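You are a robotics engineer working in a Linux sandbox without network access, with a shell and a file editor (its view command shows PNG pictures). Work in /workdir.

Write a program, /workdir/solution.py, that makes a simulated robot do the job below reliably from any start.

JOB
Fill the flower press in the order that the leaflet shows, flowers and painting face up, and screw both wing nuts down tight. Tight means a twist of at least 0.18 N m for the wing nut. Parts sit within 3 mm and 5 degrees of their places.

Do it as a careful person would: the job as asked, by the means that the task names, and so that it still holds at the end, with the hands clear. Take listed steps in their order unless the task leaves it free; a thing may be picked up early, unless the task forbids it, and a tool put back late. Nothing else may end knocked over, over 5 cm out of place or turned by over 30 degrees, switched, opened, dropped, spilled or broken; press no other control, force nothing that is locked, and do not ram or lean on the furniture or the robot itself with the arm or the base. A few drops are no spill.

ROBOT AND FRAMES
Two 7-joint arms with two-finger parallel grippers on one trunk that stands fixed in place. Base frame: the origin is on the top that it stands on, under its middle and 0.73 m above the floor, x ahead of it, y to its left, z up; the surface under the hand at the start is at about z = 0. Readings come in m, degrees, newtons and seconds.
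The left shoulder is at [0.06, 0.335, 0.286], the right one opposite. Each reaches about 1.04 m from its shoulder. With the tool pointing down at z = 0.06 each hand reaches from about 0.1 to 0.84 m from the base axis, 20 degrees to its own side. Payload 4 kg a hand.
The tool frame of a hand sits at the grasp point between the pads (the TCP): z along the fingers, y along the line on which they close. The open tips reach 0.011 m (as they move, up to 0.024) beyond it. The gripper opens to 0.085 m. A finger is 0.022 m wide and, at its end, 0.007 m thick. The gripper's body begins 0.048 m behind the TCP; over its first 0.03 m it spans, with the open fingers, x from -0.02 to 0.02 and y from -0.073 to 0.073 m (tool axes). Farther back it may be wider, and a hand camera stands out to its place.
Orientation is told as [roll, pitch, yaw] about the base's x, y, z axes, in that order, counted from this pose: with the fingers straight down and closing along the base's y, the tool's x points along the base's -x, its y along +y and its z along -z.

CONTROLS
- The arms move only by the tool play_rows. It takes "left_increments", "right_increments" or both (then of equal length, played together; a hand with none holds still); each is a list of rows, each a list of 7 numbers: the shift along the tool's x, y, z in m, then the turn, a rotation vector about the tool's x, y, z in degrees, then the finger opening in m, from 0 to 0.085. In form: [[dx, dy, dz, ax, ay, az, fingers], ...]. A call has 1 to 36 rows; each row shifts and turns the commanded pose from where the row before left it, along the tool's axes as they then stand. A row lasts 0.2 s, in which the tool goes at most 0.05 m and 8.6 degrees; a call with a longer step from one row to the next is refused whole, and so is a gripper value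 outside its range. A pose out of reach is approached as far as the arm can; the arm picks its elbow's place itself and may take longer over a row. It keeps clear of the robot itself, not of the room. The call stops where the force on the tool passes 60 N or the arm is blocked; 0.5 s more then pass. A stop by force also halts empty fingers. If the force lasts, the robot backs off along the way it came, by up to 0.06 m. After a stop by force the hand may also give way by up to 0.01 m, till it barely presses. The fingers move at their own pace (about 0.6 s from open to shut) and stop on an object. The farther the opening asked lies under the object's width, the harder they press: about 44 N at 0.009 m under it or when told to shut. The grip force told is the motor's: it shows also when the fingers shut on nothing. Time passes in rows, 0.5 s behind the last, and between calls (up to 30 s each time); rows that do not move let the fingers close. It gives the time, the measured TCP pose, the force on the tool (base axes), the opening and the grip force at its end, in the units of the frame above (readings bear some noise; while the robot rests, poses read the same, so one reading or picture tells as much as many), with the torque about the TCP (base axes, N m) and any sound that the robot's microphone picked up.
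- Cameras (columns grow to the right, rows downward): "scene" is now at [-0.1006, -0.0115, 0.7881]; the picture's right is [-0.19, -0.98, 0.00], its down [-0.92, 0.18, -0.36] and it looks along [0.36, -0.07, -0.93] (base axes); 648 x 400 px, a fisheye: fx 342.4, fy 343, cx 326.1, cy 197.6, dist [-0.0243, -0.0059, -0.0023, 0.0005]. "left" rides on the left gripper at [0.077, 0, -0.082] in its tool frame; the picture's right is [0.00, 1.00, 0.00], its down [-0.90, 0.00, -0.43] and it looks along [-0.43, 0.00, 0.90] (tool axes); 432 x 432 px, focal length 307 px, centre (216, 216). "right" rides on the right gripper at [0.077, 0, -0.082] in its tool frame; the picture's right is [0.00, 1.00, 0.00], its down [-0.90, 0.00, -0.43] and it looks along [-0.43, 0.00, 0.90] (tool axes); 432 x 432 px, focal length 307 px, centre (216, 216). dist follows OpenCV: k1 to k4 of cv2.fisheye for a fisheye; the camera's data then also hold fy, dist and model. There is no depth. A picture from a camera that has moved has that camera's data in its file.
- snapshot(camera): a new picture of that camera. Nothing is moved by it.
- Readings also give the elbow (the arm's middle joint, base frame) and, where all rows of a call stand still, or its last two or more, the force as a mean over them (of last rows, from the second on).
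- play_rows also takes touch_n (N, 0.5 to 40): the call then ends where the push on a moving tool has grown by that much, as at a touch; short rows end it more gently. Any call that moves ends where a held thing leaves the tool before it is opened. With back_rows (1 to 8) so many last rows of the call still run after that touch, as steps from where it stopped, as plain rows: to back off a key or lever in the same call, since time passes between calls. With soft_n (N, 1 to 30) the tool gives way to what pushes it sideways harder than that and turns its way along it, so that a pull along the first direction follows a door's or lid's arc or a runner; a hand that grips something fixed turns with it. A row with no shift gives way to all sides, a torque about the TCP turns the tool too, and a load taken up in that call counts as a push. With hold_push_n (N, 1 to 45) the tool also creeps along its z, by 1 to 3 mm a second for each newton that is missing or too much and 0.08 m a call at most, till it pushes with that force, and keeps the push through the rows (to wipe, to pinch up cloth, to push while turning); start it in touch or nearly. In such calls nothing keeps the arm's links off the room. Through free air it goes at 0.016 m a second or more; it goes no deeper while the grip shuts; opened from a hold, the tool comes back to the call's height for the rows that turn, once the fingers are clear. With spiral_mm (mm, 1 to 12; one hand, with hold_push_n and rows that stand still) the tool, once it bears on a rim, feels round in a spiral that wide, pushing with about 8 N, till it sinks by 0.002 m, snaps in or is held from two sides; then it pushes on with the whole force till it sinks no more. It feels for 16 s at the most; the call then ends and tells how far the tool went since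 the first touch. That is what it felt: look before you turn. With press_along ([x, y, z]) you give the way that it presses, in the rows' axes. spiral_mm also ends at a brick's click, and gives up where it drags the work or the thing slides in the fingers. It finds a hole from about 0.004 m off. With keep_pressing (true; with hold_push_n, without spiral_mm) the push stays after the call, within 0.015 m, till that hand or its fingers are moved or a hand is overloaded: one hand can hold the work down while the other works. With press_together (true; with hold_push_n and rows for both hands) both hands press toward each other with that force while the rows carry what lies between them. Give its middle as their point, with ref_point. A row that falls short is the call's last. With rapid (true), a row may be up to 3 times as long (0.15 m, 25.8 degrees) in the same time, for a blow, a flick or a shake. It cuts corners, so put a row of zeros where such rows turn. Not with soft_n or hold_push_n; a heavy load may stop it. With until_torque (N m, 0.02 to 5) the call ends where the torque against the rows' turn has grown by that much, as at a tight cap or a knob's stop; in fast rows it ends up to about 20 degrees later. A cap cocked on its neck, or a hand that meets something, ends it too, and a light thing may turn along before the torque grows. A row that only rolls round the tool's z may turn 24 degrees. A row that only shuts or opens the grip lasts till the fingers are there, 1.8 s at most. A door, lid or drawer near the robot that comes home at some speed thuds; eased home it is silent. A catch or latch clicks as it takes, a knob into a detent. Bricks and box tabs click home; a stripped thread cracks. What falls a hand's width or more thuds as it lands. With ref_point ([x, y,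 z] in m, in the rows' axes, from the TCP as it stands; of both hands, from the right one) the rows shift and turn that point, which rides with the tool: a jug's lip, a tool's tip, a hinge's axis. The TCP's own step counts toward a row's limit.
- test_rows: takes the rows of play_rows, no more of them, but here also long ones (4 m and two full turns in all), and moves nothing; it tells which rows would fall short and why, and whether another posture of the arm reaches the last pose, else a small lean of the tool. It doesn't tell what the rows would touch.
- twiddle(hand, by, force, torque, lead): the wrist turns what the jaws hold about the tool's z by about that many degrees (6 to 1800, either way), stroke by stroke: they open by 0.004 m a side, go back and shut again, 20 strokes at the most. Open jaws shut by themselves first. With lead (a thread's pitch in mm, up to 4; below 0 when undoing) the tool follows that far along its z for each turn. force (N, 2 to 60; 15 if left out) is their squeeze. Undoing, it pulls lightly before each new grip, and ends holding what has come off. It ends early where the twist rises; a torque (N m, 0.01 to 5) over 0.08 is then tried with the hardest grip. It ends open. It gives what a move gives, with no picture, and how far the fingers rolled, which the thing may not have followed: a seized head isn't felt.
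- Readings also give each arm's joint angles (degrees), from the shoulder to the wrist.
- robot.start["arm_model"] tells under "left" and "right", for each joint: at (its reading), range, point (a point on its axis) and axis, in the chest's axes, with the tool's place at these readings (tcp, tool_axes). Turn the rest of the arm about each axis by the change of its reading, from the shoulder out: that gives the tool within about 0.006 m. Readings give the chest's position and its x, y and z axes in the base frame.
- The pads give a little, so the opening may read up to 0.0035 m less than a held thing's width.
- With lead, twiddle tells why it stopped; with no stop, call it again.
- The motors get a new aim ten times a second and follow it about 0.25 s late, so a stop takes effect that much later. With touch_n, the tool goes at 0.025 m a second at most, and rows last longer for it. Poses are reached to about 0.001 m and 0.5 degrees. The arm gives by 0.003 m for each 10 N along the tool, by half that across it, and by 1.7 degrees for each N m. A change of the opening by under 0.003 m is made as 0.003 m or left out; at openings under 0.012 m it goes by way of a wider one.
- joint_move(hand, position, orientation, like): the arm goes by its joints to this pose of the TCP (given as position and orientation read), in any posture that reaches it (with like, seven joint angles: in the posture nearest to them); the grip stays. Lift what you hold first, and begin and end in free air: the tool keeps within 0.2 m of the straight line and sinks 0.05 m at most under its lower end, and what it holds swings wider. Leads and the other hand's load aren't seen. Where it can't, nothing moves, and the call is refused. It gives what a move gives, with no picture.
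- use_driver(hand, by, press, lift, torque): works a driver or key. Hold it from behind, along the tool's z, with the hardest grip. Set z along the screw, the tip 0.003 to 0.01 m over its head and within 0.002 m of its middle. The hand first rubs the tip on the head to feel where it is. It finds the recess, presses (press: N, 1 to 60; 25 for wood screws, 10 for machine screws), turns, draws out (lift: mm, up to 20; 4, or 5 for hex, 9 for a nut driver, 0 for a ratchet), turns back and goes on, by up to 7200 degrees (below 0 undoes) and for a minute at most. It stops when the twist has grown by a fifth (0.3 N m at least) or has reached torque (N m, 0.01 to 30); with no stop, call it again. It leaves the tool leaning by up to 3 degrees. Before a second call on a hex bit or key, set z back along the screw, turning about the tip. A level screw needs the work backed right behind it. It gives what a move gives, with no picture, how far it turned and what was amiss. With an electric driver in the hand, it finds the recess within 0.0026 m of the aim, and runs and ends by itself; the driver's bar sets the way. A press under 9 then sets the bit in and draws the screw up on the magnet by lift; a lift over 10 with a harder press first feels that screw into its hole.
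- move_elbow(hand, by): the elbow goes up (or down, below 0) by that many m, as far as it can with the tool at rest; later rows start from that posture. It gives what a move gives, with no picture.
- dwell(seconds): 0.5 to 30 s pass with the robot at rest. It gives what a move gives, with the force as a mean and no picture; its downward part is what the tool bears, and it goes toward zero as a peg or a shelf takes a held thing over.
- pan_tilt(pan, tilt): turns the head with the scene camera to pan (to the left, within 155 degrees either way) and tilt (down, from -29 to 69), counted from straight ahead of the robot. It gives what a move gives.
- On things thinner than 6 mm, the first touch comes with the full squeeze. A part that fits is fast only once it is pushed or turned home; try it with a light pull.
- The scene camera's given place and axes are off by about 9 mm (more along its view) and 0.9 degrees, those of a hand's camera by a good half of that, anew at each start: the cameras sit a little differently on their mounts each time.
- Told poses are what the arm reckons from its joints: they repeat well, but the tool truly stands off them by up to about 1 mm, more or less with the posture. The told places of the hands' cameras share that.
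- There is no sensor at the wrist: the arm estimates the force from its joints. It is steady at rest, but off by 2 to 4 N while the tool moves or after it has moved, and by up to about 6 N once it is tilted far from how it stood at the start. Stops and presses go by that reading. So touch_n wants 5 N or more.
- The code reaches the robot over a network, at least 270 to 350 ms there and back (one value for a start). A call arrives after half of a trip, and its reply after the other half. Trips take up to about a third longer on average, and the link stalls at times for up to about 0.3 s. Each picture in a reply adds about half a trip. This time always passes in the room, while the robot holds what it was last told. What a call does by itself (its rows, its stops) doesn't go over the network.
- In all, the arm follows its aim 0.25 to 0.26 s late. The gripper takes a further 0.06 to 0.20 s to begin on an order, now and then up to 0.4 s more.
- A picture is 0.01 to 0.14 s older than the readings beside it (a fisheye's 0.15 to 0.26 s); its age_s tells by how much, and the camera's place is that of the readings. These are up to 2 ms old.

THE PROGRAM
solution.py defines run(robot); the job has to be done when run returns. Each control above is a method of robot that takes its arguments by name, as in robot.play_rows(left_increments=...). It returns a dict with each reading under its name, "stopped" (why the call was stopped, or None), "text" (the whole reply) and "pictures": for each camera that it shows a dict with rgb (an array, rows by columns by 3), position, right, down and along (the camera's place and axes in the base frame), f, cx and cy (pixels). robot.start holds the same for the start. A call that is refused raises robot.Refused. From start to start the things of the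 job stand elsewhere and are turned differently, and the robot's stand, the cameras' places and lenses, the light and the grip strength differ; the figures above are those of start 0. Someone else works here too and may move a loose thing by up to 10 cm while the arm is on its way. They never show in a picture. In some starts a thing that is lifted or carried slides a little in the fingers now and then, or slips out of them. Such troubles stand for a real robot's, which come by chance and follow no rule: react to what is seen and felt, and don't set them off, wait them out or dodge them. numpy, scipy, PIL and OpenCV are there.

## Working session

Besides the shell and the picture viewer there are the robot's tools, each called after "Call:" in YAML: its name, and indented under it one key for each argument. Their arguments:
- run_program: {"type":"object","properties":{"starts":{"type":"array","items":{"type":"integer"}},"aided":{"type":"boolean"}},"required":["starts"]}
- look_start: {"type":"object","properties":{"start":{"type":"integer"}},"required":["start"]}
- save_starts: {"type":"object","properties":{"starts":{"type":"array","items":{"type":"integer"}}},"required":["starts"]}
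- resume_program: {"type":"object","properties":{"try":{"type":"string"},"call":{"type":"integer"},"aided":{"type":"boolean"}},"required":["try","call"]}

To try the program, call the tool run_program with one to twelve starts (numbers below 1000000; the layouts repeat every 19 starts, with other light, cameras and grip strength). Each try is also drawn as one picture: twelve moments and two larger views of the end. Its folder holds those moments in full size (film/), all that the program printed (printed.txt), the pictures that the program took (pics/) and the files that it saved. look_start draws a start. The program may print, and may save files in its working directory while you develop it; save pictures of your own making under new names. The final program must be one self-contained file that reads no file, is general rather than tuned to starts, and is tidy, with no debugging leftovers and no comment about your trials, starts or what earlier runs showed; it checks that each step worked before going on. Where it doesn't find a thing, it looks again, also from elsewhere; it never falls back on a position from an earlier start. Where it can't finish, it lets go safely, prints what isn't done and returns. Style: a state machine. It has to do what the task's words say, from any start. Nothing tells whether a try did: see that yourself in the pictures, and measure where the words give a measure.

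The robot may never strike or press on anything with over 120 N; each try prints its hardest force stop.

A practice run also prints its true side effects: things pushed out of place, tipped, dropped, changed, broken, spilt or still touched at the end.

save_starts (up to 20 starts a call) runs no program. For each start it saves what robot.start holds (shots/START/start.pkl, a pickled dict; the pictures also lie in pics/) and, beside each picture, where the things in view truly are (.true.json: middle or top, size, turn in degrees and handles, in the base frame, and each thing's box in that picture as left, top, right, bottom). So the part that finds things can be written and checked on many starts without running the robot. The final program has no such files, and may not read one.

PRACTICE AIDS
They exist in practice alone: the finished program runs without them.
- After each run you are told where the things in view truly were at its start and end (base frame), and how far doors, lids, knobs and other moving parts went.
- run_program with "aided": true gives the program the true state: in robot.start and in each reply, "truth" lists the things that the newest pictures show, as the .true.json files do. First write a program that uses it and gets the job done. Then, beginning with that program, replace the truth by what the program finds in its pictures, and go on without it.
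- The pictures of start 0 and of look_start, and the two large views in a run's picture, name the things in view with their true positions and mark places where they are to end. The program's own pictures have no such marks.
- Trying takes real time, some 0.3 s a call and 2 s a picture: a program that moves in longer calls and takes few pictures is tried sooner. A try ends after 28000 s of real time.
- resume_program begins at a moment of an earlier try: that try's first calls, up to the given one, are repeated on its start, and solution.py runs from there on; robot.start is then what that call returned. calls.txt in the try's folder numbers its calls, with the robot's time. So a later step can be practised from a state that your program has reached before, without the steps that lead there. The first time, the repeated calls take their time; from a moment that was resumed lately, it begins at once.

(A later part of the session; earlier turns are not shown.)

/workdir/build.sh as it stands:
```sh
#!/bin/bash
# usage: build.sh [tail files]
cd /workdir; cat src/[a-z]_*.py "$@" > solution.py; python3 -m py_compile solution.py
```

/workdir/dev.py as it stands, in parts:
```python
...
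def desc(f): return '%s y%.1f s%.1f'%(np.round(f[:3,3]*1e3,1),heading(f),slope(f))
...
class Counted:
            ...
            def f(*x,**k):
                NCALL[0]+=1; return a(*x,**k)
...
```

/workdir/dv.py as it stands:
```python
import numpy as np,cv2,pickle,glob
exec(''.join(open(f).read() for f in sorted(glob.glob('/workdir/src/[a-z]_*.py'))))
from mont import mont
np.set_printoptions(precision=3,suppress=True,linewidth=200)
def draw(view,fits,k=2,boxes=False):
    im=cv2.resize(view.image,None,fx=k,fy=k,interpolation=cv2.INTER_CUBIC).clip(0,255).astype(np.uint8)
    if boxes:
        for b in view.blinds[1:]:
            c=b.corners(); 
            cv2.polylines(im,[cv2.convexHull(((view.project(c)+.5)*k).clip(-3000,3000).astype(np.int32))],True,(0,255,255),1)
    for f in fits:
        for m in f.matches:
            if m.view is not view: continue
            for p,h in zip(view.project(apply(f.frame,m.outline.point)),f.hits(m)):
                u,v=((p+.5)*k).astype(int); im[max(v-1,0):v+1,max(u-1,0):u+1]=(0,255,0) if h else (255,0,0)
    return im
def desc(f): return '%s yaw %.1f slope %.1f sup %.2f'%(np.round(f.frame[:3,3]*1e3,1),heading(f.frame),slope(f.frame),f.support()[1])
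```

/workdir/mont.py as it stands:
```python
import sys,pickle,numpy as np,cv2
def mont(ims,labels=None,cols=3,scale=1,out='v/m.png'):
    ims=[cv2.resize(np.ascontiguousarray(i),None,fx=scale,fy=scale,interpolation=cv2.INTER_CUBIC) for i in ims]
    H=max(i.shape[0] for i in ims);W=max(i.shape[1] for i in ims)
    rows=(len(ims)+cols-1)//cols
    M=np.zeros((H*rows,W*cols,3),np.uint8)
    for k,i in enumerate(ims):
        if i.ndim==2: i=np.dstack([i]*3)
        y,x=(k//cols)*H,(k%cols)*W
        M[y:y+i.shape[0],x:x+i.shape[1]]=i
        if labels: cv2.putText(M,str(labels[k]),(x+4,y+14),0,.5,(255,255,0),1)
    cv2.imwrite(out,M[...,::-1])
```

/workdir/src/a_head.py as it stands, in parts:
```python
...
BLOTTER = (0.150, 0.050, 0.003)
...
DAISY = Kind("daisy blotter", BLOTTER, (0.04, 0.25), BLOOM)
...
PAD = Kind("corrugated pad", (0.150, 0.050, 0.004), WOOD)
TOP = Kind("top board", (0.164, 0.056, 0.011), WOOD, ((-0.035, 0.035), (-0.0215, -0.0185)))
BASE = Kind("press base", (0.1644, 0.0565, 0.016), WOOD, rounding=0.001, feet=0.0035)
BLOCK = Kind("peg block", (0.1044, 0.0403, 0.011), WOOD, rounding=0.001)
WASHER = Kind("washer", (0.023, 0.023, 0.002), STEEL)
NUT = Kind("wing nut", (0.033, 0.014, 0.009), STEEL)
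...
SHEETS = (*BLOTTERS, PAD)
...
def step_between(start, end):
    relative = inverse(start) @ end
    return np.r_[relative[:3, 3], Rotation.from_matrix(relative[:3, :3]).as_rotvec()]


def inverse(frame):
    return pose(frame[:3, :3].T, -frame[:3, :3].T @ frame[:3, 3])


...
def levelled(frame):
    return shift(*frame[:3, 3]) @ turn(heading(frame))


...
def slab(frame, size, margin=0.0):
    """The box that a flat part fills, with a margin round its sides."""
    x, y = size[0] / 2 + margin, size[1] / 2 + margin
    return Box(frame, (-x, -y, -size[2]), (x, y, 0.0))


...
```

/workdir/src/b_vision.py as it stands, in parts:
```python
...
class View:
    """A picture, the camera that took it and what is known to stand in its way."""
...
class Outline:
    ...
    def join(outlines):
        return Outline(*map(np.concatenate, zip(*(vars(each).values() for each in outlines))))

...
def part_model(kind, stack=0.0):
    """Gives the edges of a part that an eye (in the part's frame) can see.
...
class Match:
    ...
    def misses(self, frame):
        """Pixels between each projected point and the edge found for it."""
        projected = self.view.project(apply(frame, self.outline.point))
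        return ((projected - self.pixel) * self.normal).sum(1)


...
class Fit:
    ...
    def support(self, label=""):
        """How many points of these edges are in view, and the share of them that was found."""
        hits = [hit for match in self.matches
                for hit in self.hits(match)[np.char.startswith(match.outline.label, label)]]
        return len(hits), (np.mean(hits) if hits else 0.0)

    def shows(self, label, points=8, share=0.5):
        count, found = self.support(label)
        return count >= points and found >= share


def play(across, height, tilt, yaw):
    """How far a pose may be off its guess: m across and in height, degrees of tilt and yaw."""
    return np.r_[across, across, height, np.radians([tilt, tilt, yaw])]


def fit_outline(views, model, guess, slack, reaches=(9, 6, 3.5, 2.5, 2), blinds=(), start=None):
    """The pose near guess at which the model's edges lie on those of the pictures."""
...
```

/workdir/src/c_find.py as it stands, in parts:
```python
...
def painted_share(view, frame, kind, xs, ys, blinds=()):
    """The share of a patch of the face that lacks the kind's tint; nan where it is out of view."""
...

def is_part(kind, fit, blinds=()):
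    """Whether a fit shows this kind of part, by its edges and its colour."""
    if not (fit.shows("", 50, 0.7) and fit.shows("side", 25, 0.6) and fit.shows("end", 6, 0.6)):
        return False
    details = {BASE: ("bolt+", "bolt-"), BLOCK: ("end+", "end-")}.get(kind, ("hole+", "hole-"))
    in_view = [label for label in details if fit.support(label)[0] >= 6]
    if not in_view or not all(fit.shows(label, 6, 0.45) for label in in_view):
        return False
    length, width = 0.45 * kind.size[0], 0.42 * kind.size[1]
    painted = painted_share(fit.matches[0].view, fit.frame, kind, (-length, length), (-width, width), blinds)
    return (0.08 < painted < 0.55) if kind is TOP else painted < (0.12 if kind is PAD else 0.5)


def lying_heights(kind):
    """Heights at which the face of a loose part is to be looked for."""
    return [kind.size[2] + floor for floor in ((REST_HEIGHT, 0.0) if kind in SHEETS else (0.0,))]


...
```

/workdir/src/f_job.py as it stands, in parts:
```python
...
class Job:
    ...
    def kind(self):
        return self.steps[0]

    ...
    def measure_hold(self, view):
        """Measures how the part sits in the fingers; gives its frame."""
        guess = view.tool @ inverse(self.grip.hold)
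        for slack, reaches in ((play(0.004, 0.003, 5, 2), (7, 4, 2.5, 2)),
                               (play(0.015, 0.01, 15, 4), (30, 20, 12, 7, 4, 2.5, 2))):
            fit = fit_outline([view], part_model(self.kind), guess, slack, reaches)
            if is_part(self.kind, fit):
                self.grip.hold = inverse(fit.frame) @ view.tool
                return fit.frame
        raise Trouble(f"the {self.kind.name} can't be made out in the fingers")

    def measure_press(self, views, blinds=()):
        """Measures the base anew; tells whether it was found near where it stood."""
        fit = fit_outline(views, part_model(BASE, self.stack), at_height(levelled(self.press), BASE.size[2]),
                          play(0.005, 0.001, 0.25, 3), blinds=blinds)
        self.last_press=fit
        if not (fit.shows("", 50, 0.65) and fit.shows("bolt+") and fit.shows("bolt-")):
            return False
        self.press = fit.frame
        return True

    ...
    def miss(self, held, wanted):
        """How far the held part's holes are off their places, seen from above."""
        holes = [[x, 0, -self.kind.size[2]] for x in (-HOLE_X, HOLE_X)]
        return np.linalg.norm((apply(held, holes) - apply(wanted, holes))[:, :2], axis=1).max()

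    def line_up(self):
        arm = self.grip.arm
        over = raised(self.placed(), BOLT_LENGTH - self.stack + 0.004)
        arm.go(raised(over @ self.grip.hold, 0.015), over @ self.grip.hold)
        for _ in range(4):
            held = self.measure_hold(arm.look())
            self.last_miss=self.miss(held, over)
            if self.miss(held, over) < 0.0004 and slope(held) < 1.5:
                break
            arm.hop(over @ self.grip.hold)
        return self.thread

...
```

Call:
run_program:
  starts: [8]

```text
start 8: the program ran to its end; ended at 168 s after 78 calls; force stops 0; side effects: press pad3 is still touched; picture: runs/007_start8/film.png
truly, at the start (base frame, m): flower press base middle [0.279, -0.013, 0.034], turned 10.0 degrees; daisy blotter middle [0.27, 0.2, 0.018], turned 5.0 degrees; corrugated pad middle [0.32, -0.254, 0.018], turned -3.0 degrees; fern blotter middle [0.256, 0.359, 0.018], turned 5.0 degrees; corrugated pad middle [0.316, -0.334, 0.018], turned -3.0 degrees; pansy blotter middle [0.277, 0.12, 0.018], turned 5.0 degrees; corrugated pad middle [0.311, -0.414, 0.018], turned -3.0 degrees; poppy blotter middle [0.263, 0.28, 0.018], turned 5.0 degrees; corrugated pad middle [0.306, -0.494, 0.018], turned -3.0 degrees; painted top board middle [0.435, -0.064, 0.006], turned 97.0 degrees; steel washer middle [0.435, 0.166, 0.022], turned 109.0 degrees; steel washer middle [0.481, -0.262, 0.022], turned 72.0 degrees; wing nut middle [0.416, 0.223, 0.03], turned 109.0 degrees; wing nut middle [0.463, -0.319, 0.03], turned 72.0 degrees; peg block middle [0.426, 0.194, 0.013], turned -71.0 degrees; peg block middle [0.472, -0.291, 0.013], turned -108.0 degrees
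truly, at the end (base frame, m): flower press base middle [0.279, -0.013, 0.034], turned 10.0 degrees; daisy blotter middle [0.28, -0.013, 0.018], turned 10.0 degrees; corrugated pad middle [0.32, -0.254, 0.018], turned -3.0 degrees; fern blotter middle [0.256, 0.359, 0.018], turned 5.0 degrees; corrugated pad middle [0.316, -0.334, 0.018], turned -3.0 degrees; pansy blotter middle [0.277, 0.12, 0.018], turned 5.0 degrees; corrugated pad middle [0.311, -0.414, 0.018], turned -3.0 degrees; poppy blotter middle [0.263, 0.28, 0.018], turned 5.0 degrees; corrugated pad middle [0.295, -0.112, 0.133], turned -170.0 degrees; painted top board middle [0.435, -0.064, 0.006], turned 97.0 degrees; steel washer middle [0.481, -0.262, 0.022], turned 72.0 degrees; peg block middle [0.472, -0.291, 0.013], turned -108.0 degrees; drying rest middle [0.313, -0.374, 0.008], turned -93.0 degrees; teal painting smock middle [0.499, 0.783, 0.024], its own corners (two of the hem, then the upper outer ends) [[0.512, 0.879, 0.005], [0.587, 0.697, 0.003], [0.523, 0.74, 0.008], [0.444, 0.778, 0.003]], the middle of its top edge [0.564, 0.807, 0.001], 20% lying open; leaflet middle [0.596, 0.022, 0.133], turned -88.0 degrees; peg block middle [0.426, 0.194, 0.013], turned -71.0 degrees
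carry: the corrugated pad can't be made out in the fingers
```

```bash
cd /workdir && cat runs/007_start8/notes.txt && cat > lg.py <<'E'
from dv import *
KINDS={k.name:k for k in (*SHEETS,TOP,BASE,BLOCK,WASHER,NUT)}
def load(n):
    d=glob.glob(f'runs/{n}*')[0] if '_' not in str(n) else f'runs/{n}'
    return pickle.load(open(d+'/log.pkl','rb'))
def view(e): return View(e[2],e[4],e[3],e[5])
def sup(f): return ' '.join('%s%d/%.2f'%(l,*f.support(l)) for l in sorted({str(x) for m in f.matches for x in m.outline.label}))
if __name__=='__main__':
    import sys
    L,S=load(sys.argv[1]); idx=eval('np.r_['+sys.argv[2]+']')
    mont([L[i][2]['rgb'] for i in idx],['%d %s'%(i,L[i][0]) for i in idx],int(sys.argv[3]) if len(sys.argv)>3 else 4,float(sys.argv[4]) if len(sys.argv)>4 else 1)
E
python3 lg.py 007 15:23
```

```text
8 c4 read_leaflet [0:0] 
75 c29 calibrate_cameras [0:12] 
89 c35 find_press [12:14] 
93 c38 find_part [14:15] 
100 c40 plan [15:15] daisy blotter [271.1 201.1  19.6] y4.2 s0.0 left pitch 8 cost 0.3
104 c42 approach [15:16] 
112 c46 take [16:16] w 0.0500 f 17.7
118 c50 carry [16:18] [279.  -12.4  16. ] y9.6 s0.1 hold [ 3.5  0.4 14.8] y179.8 s8.7 | bolt+146/0.85 bolt-146/0.69 end+12/1.00 end-34/0.56 side+96/1.00 side-60/0.97
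128 c58 line_up [18:22] miss 0.35
130 c60 thread [22:23] moved [ 0.02 -0.07 -0.02] [ 0.55 -0.   -0.01]
136 c63 lay_down [23:23] 
136 c64 check_layer [23:24] False [279.  -12.4  16. ] y9.6 s0.1 off [ 0.45  0.09 -0.66] [-0.25 -0.44 -0.24] | end+12/1.00 end-15/1.00 side+48/1.00 side-48/1.00
146 c69 find_part [24:25] 
146 c70 plan [25:25] corrugated pad [ 307.6 -495.    20.5] y176.0 s0.0 right pitch 0 cost 0.6
152 c72 approach [25:26] 
160 c76 take [26:26] w 0.0500 f 17.0
167 c78 carry [26:27] [279.  -12.4  16. ] y9.6 s0.1 hold [ 0.   0.  14.6] y180.0 s0.0 | bolt+69/0.38 bolt-69/0.90 end+14/1.00 end-17/1.00 side+53/1.00 side-53/1.00
167 c78 recover [27:27] 
```

View /workdir/v/m.png

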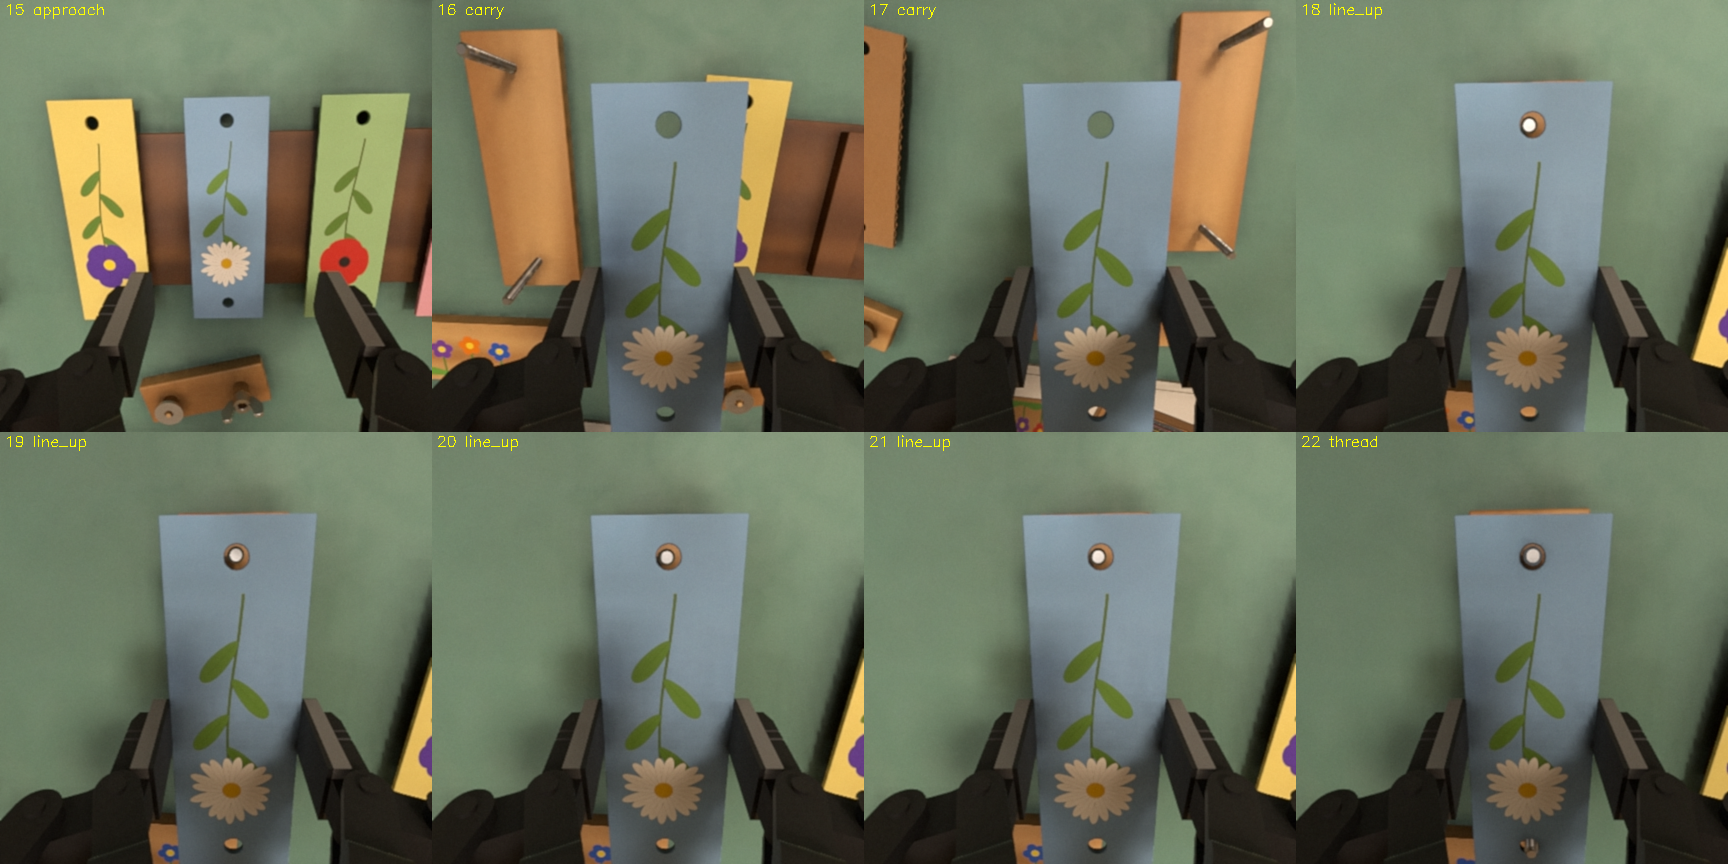

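```bash
cd /workdir && cat > t13.py <<'E'
from lg import *
L,S=load('007')
for i in range(18,23):
    e=L[i]; v=view(e); st=e[6]; hold=st['grip'][1]
    f=fit_outline([v],part_model(DAISY),v.tool@inverse(hold),play(.004,.003,5,2),(7,4,2.5,2))
    print(i,'tool',step_between(levelled(st['press']),v.tool)[:3]*1e3,np.degrees(step_between(view(L[18]).tool,v.tool)[3:]),'part',step_between(levelled(st['press']),f.frame)[:3]*1e3,np.degrees(step_between(levelled(st['press']),f.frame)[3:]),'hold',hold[:3,3]*1e3,sup(f))
ims=[]
e=L[26]; v=view(e); f=fit_outline([v],part_model(PAD),v.tool@inverse(e[6]['grip'][1]),play(.004,.003,5,2),(7,4,2.5,2)); print(sup(f),is_part(PAD,f),painted_share(v,f.frame,PAD,(-.067,.067),(-.021,.021)));ims.append(draw(v,[f]))
e=L[23]; v=view(e); f=fit_outline([v],part_model(BASE,.003),e[6]['press'],play(.005,.001,.25,3)); print(sup(f));ims.append(draw(v,[f]))
for i in (16,17):
  e=L[i]; v=view(e); f=fit_outline([v],part_model(BASE,.0),e[6]['press'],play(.005,.001,.25,3),blinds=[slab(v.tool@inverse(L[18][6]['grip'][1]),BLOTTER,.002)]); print(desc(f),sup(f));ims.append(draw(v,[f]))
mont(ims,None,2)
E
python3 t13.py
```

```text
18 tool [ 3.081  0.772 72.749] [0. 0. 0.] part [-0.524  0.481 57.918] [-1.302 -0.204 -0.337] hold [ 3.499  0.419 14.787] end-15/1.00 hole+23/0.91 hole-24/0.92 side+36/1.00 side-36/0.83
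19 tool [ 4.053 -0.183 73.021] [-0.969  0.32  -0.649] part [ 0.354 -0.251 58.234] [-0.183  0.128  0.154] hold [ 3.656 -0.025 14.822] end-15/0.93 hole+24/0.96 hole-24/0.92 side+36/1.00 side-36/0.86
20 tool [ 3.343  0.303 72.822] [-1.476  0.218 -0.738] part [-0.266  0.392 58.011] [0.136 0.076 0.173] hold [ 3.666  0.011 14.795] end-15/1.00 hole+24/0.96 hole-24/0.88 side+36/1.00 side-36/0.89
21 tool [ 3.406 -0.099 72.537] [-1.282  0.042 -0.309] part [-0.195 -0.064 57.727] [ 0.003 -0.105 -0.209] hold [ 3.59  -0.065 14.816] end-15/1.00 hole+24/0.92 hole-24/0.88 side+36/1.00 side-36/0.89
22 tool [ 3.632 -0.571 61.835] [-1.278  0.044 -0.292] part [ 0.052 -0.604 47.005] [ 0.551 -0.109 -0.237] hold [ 3.628 -0.02  14.803] end-15/1.00 hole+24/0.75 hole-24/0.83 side+36/1.00 side-36/0.86
end-15/1.00 hole+24/1.00 hole-24/0.67 side+39/0.97 side-39/0.92 False 0.14385784059031637
bolt+69/0.38 bolt-69/0.88 end+14/1.00 end-17/1.00 side+53/1.00 side-53/1.00
[278.6 -12.5  15.9] yaw 9.8 slope 0.1 sup 0.95 bolt+73/0.97 bolt-73/0.85 end+1/1.00 end-17/1.00 side+48/1.00 side-49/1.00
[279.4 -12.2  15.8] yaw 9.8 slope 0.2 sup 0.90 bolt+73/0.77 bolt-73/0.92 end+11/1.00 end-17/1.00 side+48/1.00 side-11/1.00
```

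View /workdir/v/m.png

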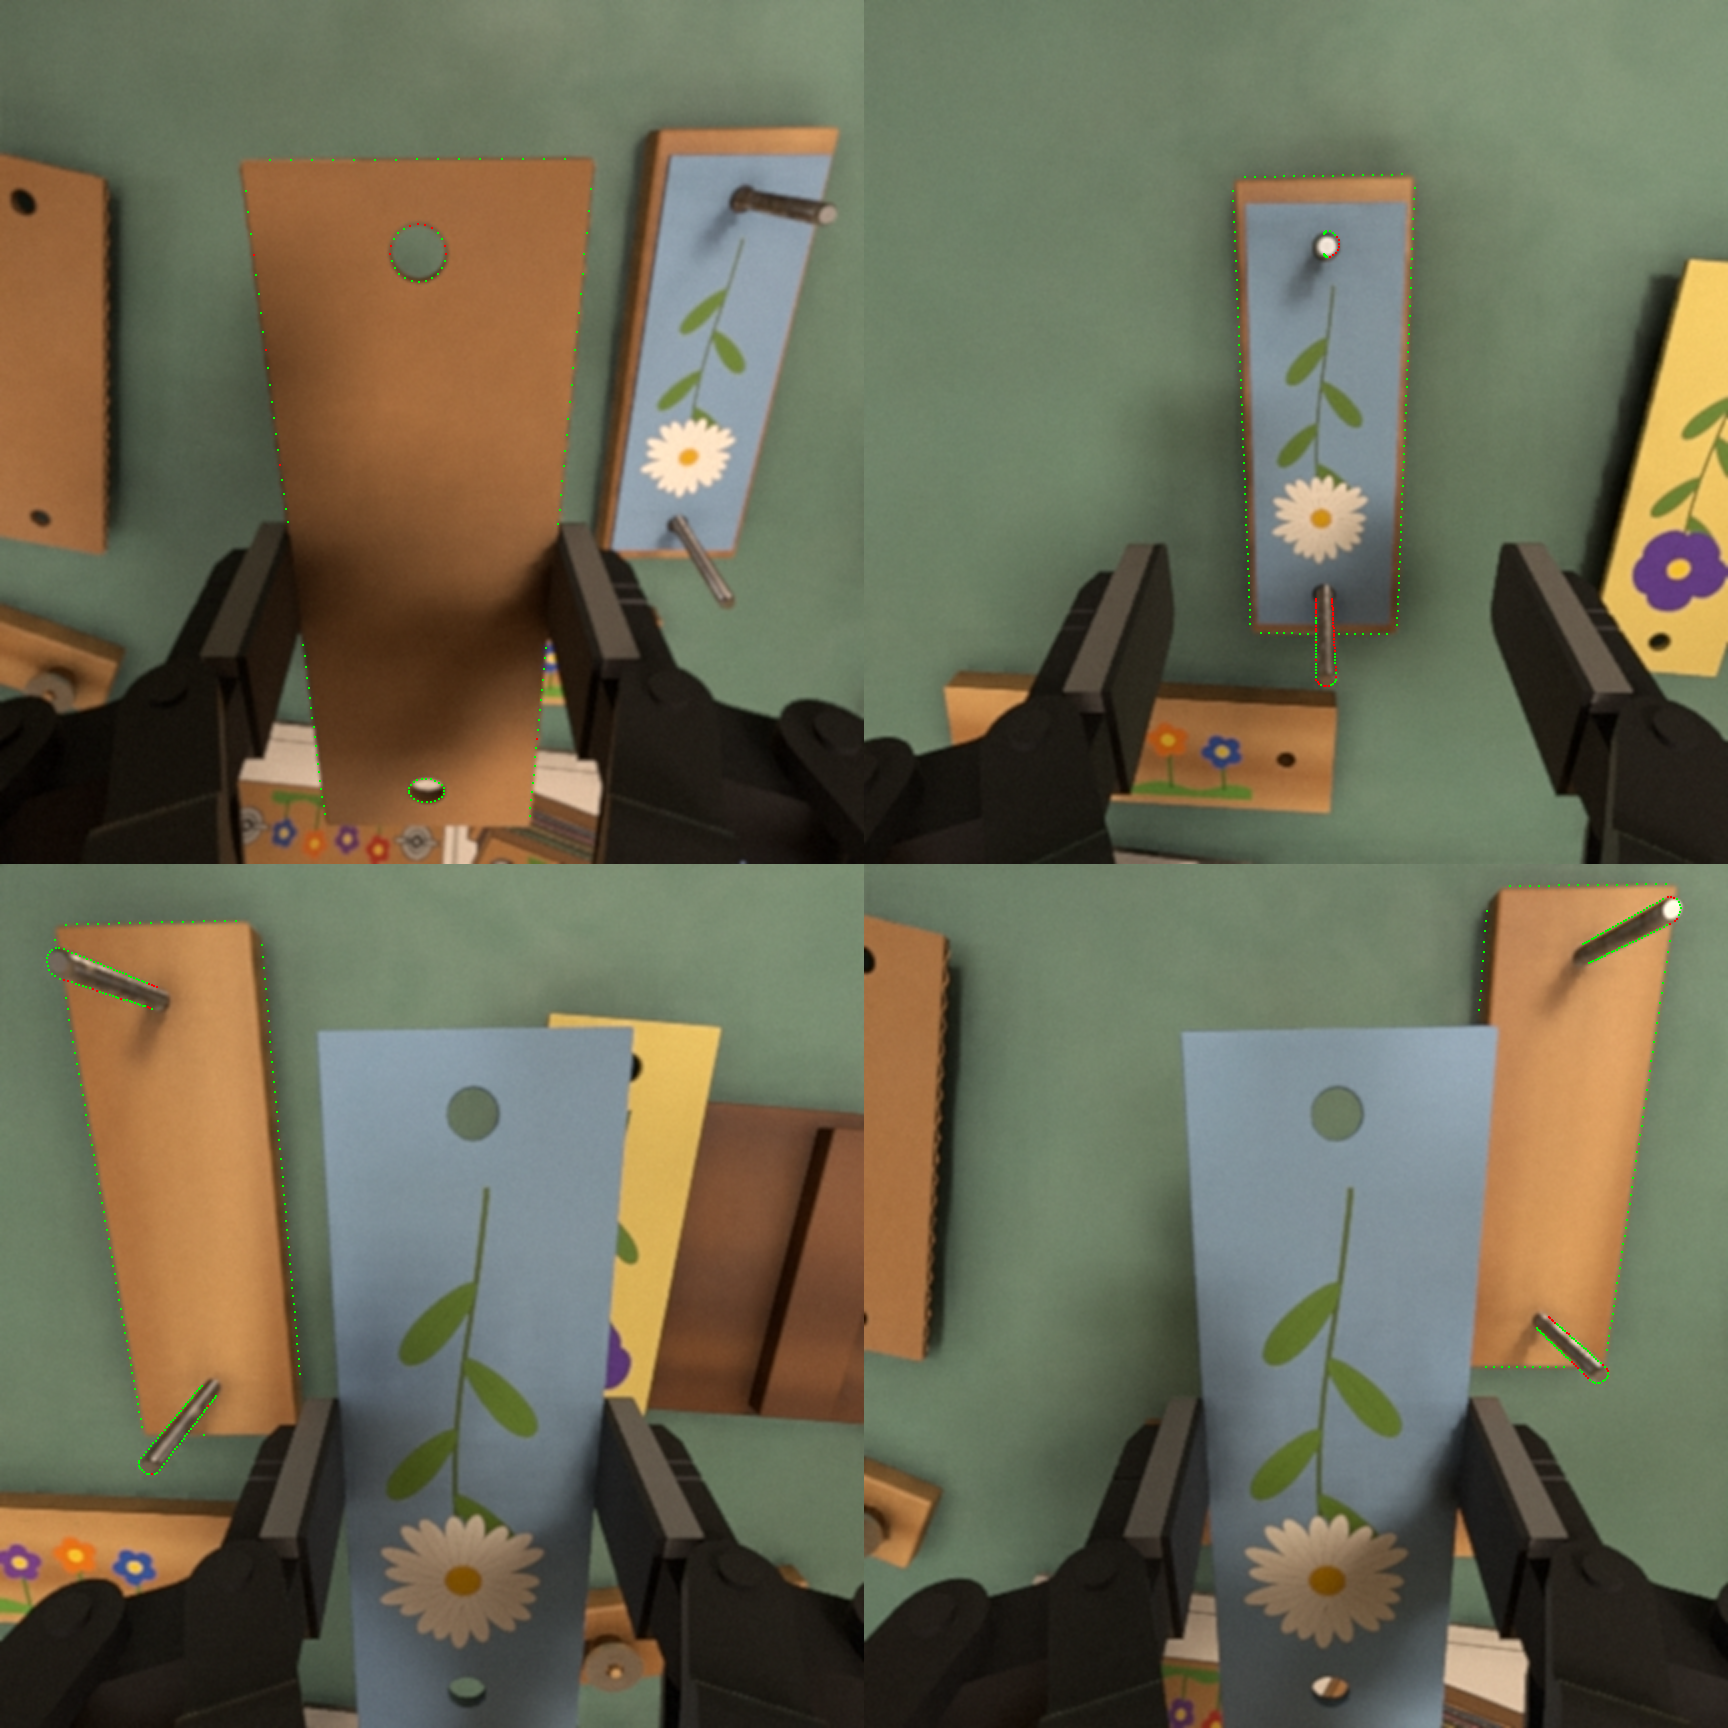

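```bash
cd /workdir && cat > t13.py <<'E'
from lg import *
L,S=load('007')
for i,k in ((16,DAISY),(17,DAISY),(26,PAD)):
    e=L[i]; v=view(e); hold=e[6]['grip'][1]
    f=fit_outline([v],part_model(k),v.tool@inverse(hold),play(.004,.003,5,2),(7,4,2.5,2)); m=f.matches[0]
    print(i,{str(l):round(float(np.median(m.misses(f.frame)[m.outline.label==l])),2) for l in sorted(set(m.outline.label))}, desc(Fit(inverse(f.frame)@v.tool,f.matches)))
E
python3 t13.py
python3 - <<'E'
p='/workdir/src/c_find.py'; s=open(p).read()
i=s.index('def is_part'); j=s.index('def lying_heights')
s=s[:i]+'''def has_edges(kind, fit):
    """Whether the edges of this kind of part were found where the fit has them."""
    details = {BASE: ("bolt+", "bolt-"), BLOCK: ("end+", "end-")}.get(kind, ("hole+", "hole-"))
    shown = [fit.shows(label, 6, 0.45) for label in details if fit.support(label)[0] >= 6]
    return (fit.shows("", 50, 0.7) and fit.shows("side", 25, 0.6) and fit.shows("end", 6, 0.6)
            and any(shown) and (all(shown) or kind is BASE))


def is_part(kind, fit, blinds=()):
    """Whether a fit shows this kind of part, by its edges and its colour."""
    if not has_edges(kind, fit):
        return False
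    length, width = 0.45 * kind.size[0], 0.42 * kind.size[1]
    painted = painted_share(fit.matches[0].view, fit.frame, kind, (-length, length), (-width, width), blinds)
    return (0.08 < painted < 0.55) if kind is TOP else painted < (0.25 if kind is PAD else 0.5)


'''+s[j:]
open(p,'w').write(s)
p='/workdir/src/f_job.py'; s=open(p).read()
s=s.replace("            if is_part(self.kind, fit):\n","            if has_edges(self.kind, fit):\n")
s=s.replace('''        if not (fit.shows("", 50, 0.65) and fit.shows("bolt+") and fit.shows("bolt-")):''','''        if not (fit.shows("", 50, 0.6) and fit.shows("side", 25, 0.7) and fit.shows("bolt", 20, 0.4)):''')
s=s.replace("self.miss(held, over) < 0.0004","self.miss(held, over) < 0.0006")
open(p,'w').write(s)
E
./build.sh dev.py
```

```text
16 {'end-': -0.07, 'hole+': 0.13, 'hole-': 0.46, 'side+': 0.14, 'side-': 0.1} [ 3.6  0.2 14.8] yaw 179.9 slope 8.6 sup 0.00
17 {'end-': -0.02, 'hole+': 0.14, 'hole-': 0.63, 'side+': 0.06, 'side-': 0.1} [ 3.5  0.4 14.8] yaw 179.8 slope 8.7 sup 0.00
26 {'end-': 0.09, 'hole+': 0.05, 'hole-': 0.65, 'side+': -0.16, 'side-': -0.08} [-0.8 -0.  15. ] yaw -179.9 slope 0.8 sup 0.00
```

Call:
run_program:
  starts: [8,1,10]

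```text
start 8: the program ran to its end; ended at 273 s after 141 calls; force stops 0; side effects: none; picture: runs/008_start8/film.png
truly, at the start (base frame, m): flower press base middle [0.279, -0.013, 0.034], turned 10.0 degrees; daisy blotter middle [0.27, 0.2, 0.018], turned 5.0 degrees; corrugated pad middle [0.32, -0.254, 0.018], turned -3.0 degrees; fern blotter middle [0.256, 0.359, 0.018], turned 5.0 degrees; corrugated pad middle [0.316, -0.334, 0.018], turned -3.0 degrees; pansy blotter middle [0.277, 0.12, 0.018], turned 5.0 degrees; corrugated pad middle [0.311, -0.414, 0.018], turned -3.0 degrees; poppy blotter middle [0.263, 0.28, 0.018], turned 5.0 degrees; corrugated pad middle [0.306, -0.494, 0.018], turned -3.0 degrees; painted top board middle [0.435, -0.064, 0.006], turned 97.0 degrees; steel washer middle [0.435, 0.166, 0.022], turned 109.0 degrees; steel washer middle [0.481, -0.262, 0.022], turned 72.0 degrees; wing nut middle [0.416, 0.223, 0.03], turned 109.0 degrees; wing nut middle [0.463, -0.319, 0.03], turned 72.0 degrees; peg block middle [0.426, 0.194, 0.013], turned -71.0 degrees; peg block middle [0.472, -0.291, 0.013], turned -108.0 degrees
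truly, at the end (base frame, m): flower press base middle [0.279, -0.012, 0.034], turned 10.0 degrees; daisy blotter middle [0.279, -0.012, 0.018], turned 10.0 degrees; corrugated pad middle [0.32, -0.254, 0.018], turned -3.0 degrees; fern blotter middle [0.28, -0.013, 0.025], turned 10.0 degrees; corrugated pad middle [0.316, -0.334, 0.018], turned -3.0 degrees; pansy blotter middle [0.277, 0.12, 0.018], turned 5.0 degrees; corrugated pad middle [0.279, -0.011, 0.028], turned -170.0 degrees; poppy blotter middle [0.263, 0.28, 0.018], turned 5.0 degrees; corrugated pad middle [0.28, -0.011, 0.021], turned -170.0 degrees; painted top board middle [0.435, -0.064, 0.006], turned 97.0 degrees; drying rest middle [0.267, 0.24, 0.008], turned -85.0 degrees; peg block middle [0.426, 0.194, 0.013], turned -71.0 degrees; leaflet middle [0.596, 0.022, 0.133], turned -88.0 degrees; teal painting smock middle [0.499, 0.783, 0.024], its own corners (two of the hem, then the upper outer ends) [[0.512, 0.879, 0.005], [0.587, 0.697, 0.003], [0.523, 0.74, 0.008], [0.444, 0.778, 0.003]], the middle of its top edge [0.564, 0.807, 0.001], 20% lying open; peg block middle [0.472, -0.291, 0.013], turned -108.0 degrees; drying rest middle [0.313, -0.374, 0.008], turned -93.0 degrees
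check_layer: the corrugated pad doesn't lie flat in the press

start 1: the program ran to its end; ended at 27 s after 10 calls; force stops 0; side effects: none; picture: runs/008_start1/film.png
truly, at the start (base frame, m): flower press base middle [0.209, 0.277, 0.034], turned -157.0 degrees; daisy blotter middle [0.259, 0.472, 0.018], turned 15.0 degrees; corrugated pad middle [0.241, 0.071, 0.018], turned -18.0 degrees; fern blotter middle [0.219, 0.627, 0.018], turned 15.0 degrees; corrugated pad middle [0.216, -0.005, 0.018], turned -18.0 degrees; pansy blotter middle [0.279, 0.395, 0.018], turned 15.0 degrees; corrugated pad middle [0.192, -0.081, 0.018], turned -18.0 degrees; poppy blotter middle [0.239, 0.55, 0.018], turned 15.0 degrees; corrugated pad middle [0.168, -0.157, 0.018], turned -18.0 degrees; painted top board middle [0.425, 0.205, 0.006], turned 98.0 degrees; steel washer middle [0.451, 0.398, 0.022], turned 88.0 degrees; steel washer middle [0.44, -0.032, 0.022], turned 67.0 degrees; wing nut middle [0.454, 0.458, 0.03], turned 88.0 degrees; wing nut middle [0.417, -0.088, 0.03], turned 67.0 degrees; peg block middle [0.428, -0.06, 0.013], turned -113.0 degrees; drying rest middle [0.204, -0.043, 0.008], turned -108.0 degrees
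truly, at the end (base frame, m): flower press base middle [0.209, 0.277, 0.034], turned -157.0 degrees; daisy blotter middle [0.259, 0.472, 0.018], turned 15.0 degrees; corrugated pad middle [0.241, 0.071, 0.018], turned -18.0 degrees; fern blotter middle [0.219, 0.627, 0.018], turned 15.0 degrees; corrugated pad middle [0.216, -0.005, 0.018], turned -18.0 degrees; pansy blotter middle [0.279, 0.395, 0.018], turned 15.0 degrees; corrugated pad middle [0.192, -0.081, 0.018], turned -18.0 degrees; poppy blotter middle [0.239, 0.55, 0.018], turned 15.0 degrees; corrugated pad middle [0.168, -0.157, 0.018], turned -18.0 degrees; painted top board middle [0.425, 0.205, 0.006], turned 98.0 degrees; wing nut middle [0.454, 0.458, 0.03], turned 88.0 degrees; drying rest middle [0.249, 0.511, 0.008], turned -75.0 degrees; picture card middle [0.348, -0.6, 0.055], turned -90.0 degrees; picture card middle [0.398, -0.6, 0.055], turned -90.0 degrees; picture card middle [0.348, -0.52, 0.055], turned -90.0 degrees; picture card middle [0.398, -0.52, 0.055], turned -90.0 degrees
calibrate_cameras: the left arm doesn't reach its goal

start 10: the program ran to its end; ended at 27 s after 10 calls; force stops 0; side effects: none; picture: runs/008_start10/film.png
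truly, at the start (base frame, m): flower press base middle [0.178, 0.185, 0.034], turned 152.0 degrees; daisy blotter middle [0.239, 0.457, 0.018], turned -15.0 degrees; corrugated pad middle [0.252, 0.044, 0.018], turned -24.0 degrees; fern blotter middle [0.281, 0.611, 0.018], turned -15.0 degrees; corrugated pad middle [0.219, -0.029, 0.018], turned -24.0 degrees; pansy blotter middle [0.218, 0.38, 0.018], turned -15.0 degrees; corrugated pad middle [0.186, -0.102, 0.018], turned -24.0 degrees; poppy blotter middle [0.26, 0.534, 0.018], turned -15.0 degrees; corrugated pad middle [0.154, -0.175, 0.018], turned -24.0 degrees; painted top board middle [0.393, 0.232, 0.006], turned 22.0 degrees; steel washer middle [0.412, 0.457, 0.022], turned 92.0 degrees; steel washer middle [0.387, 0.022, 0.022], turned 77.0 degrees; wing nut middle [0.41, 0.517, 0.03], turned 92.0 degrees; wing nut middle [0.373, -0.036, 0.03], turned 77.0 degrees; peg block middle [0.38, -0.007, 0.013], turned -103.0 degrees; drying rest middle [0.203, -0.065, 0.008], turned -114.0 degrees
truly, at the end (base frame, m): flower press base middle [0.178, 0.185, 0.034], turned 152.0 degrees; daisy blotter middle [0.239, 0.457, 0.018], turned -15.0 degrees; corrugated pad middle [0.252, 0.044, 0.018], turned -24.0 degrees; fern blotter middle [0.281, 0.611, 0.018], turned -15.0 degrees; corrugated pad middle [0.219, -0.029, 0.018], turned -24.0 degrees; pansy blotter middle [0.218, 0.38, 0.018], turned -15.0 degrees; corrugated pad middle [0.186, -0.102, 0.018], turned -24.0 degrees; poppy blotter middle [0.26, 0.534, 0.018], turned -15.0 degrees; corrugated pad middle [0.154, -0.175, 0.018], turned -24.0 degrees; painted top board middle [0.393, 0.232, 0.006], turned 22.0 degrees; steel washer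 middle [0.412, 0.457, 0.022], turned 92.0 degrees; wing nut middle [0.41, 0.517, 0.03], turned 92.0 degrees; drying rest middle [0.25, 0.496, 0.008], turned -105.0 degrees; picture card middle [0.348, -0.6, 0.055], turned -90.0 degrees; picture card middle [0.398, -0.6, 0.055], turned -90.0 degrees; picture card middle [0.348, -0.52, 0.055], turned -90.0 degrees
calibrate_cameras: the left arm doesn't reach its goal
```

```bash
cd /workdir && tail -22 runs/008_start8/notes.txt | cut -c1-230; cat runs/008_start1/calls.txt | cut -c1-400; python3 - <<'E'
from lg import *
L,S=load('008_start8')
print(len(L))
E
python3 lg.py 008_start8 -4:0 4
```

```text
177 c86 thread [30:31] moved [-0.   -0.14  0.19] [0.91 0.12 0.  ]
184 c89 lay_down [31:31] 
184 c90 check_layer [31:32] True [279.7 -11.6  16. ] y9.4 s0.1 off [ 1.18  1.15 -0.64] [-0.23 -0.07 -0.29] | end+12/1.00 end-15/1.00 side+48/0.54 side-48/0.98
193 c94 find_part [32:33] 
193 c95 plan [33:33] fern blotter [255.9 359.9  19.1] y4.6 s0.0 left pitch 16 cost 1.0
198 c97 approach [33:34] 
205 c101 take [34:34] w 0.0500 f 17.8
212 c105 carry [34:36] [279.4 -12.   15.5] y9.3 s0.1 hold [ 5.5  0.3 14.9] y179.5 s15.8 | bolt+126/0.78 bolt-126/0.68 end+7/1.00 end-30/0.60 side+48/1.00 side-50/0.98
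218 c109 line_up [36:38] miss 0.49
220 c111 thread [38:39] moved [-0.01 -0.02  0.08] [ 0.19 -0.08 -0.  ]
226 c114 lay_down [39:39] 
226 c115 check_layer [39:40] True [279.3 -12.5  15.5] y9.7 s0.3 off [ 0.35 -0.44  0.8 ] [-0.49  0.46 -0.46] | end+12/1.00 end-15/1.00 side+48/1.00 side-48/1.00
236 c120 find_part [40:41] 
236 c121 plan [41:41] corrugated pad [ 312.8 -414.6   20. ] y176.2 s0.1 right pitch 0 cost 1.0
242 c123 approach [41:42] 
249 c127 take [42:42] w 0.0500 f 17.9
259 c131 carry [42:44] [280.7 -11.3  16.6] y9.3 s0.1 hold [-0.1  0.2 14.3] y-179.9 s0.3 | bolt+118/0.73 bolt-107/0.51 end+1/1.00 end-34/0.50 side+10/1.00 side-53/0.96
264 c135 line_up [44:46] miss 0.35
266 c137 thread [46:47] moved [-0.07 -0.15  0.21] [ 1.12 -0.14 -0.01]
273 c140 lay_down [47:47] 
273 c141 check_layer [47:48] False [280.7 -11.3  16.6] y9.3 s0.1 off [-0.28  0.75  1.85] [-0.23  2.19  0.29] | end+13/1.00 end-15/1.00 side+48/1.00 side-48/0.56
273 c141 recover [48:48] 
1 3.3 s play_rows
2 8.4 s play_rows
3 9.9 s pan_tilt
4 10.2 s snapshot
5 20.2 s play_rows
6 20.5 s snapshot
7 23.8 s play_rows
8 24.1 s snapshot
9 25.8 s play_rows
10 26.8 s play_rows
48
```

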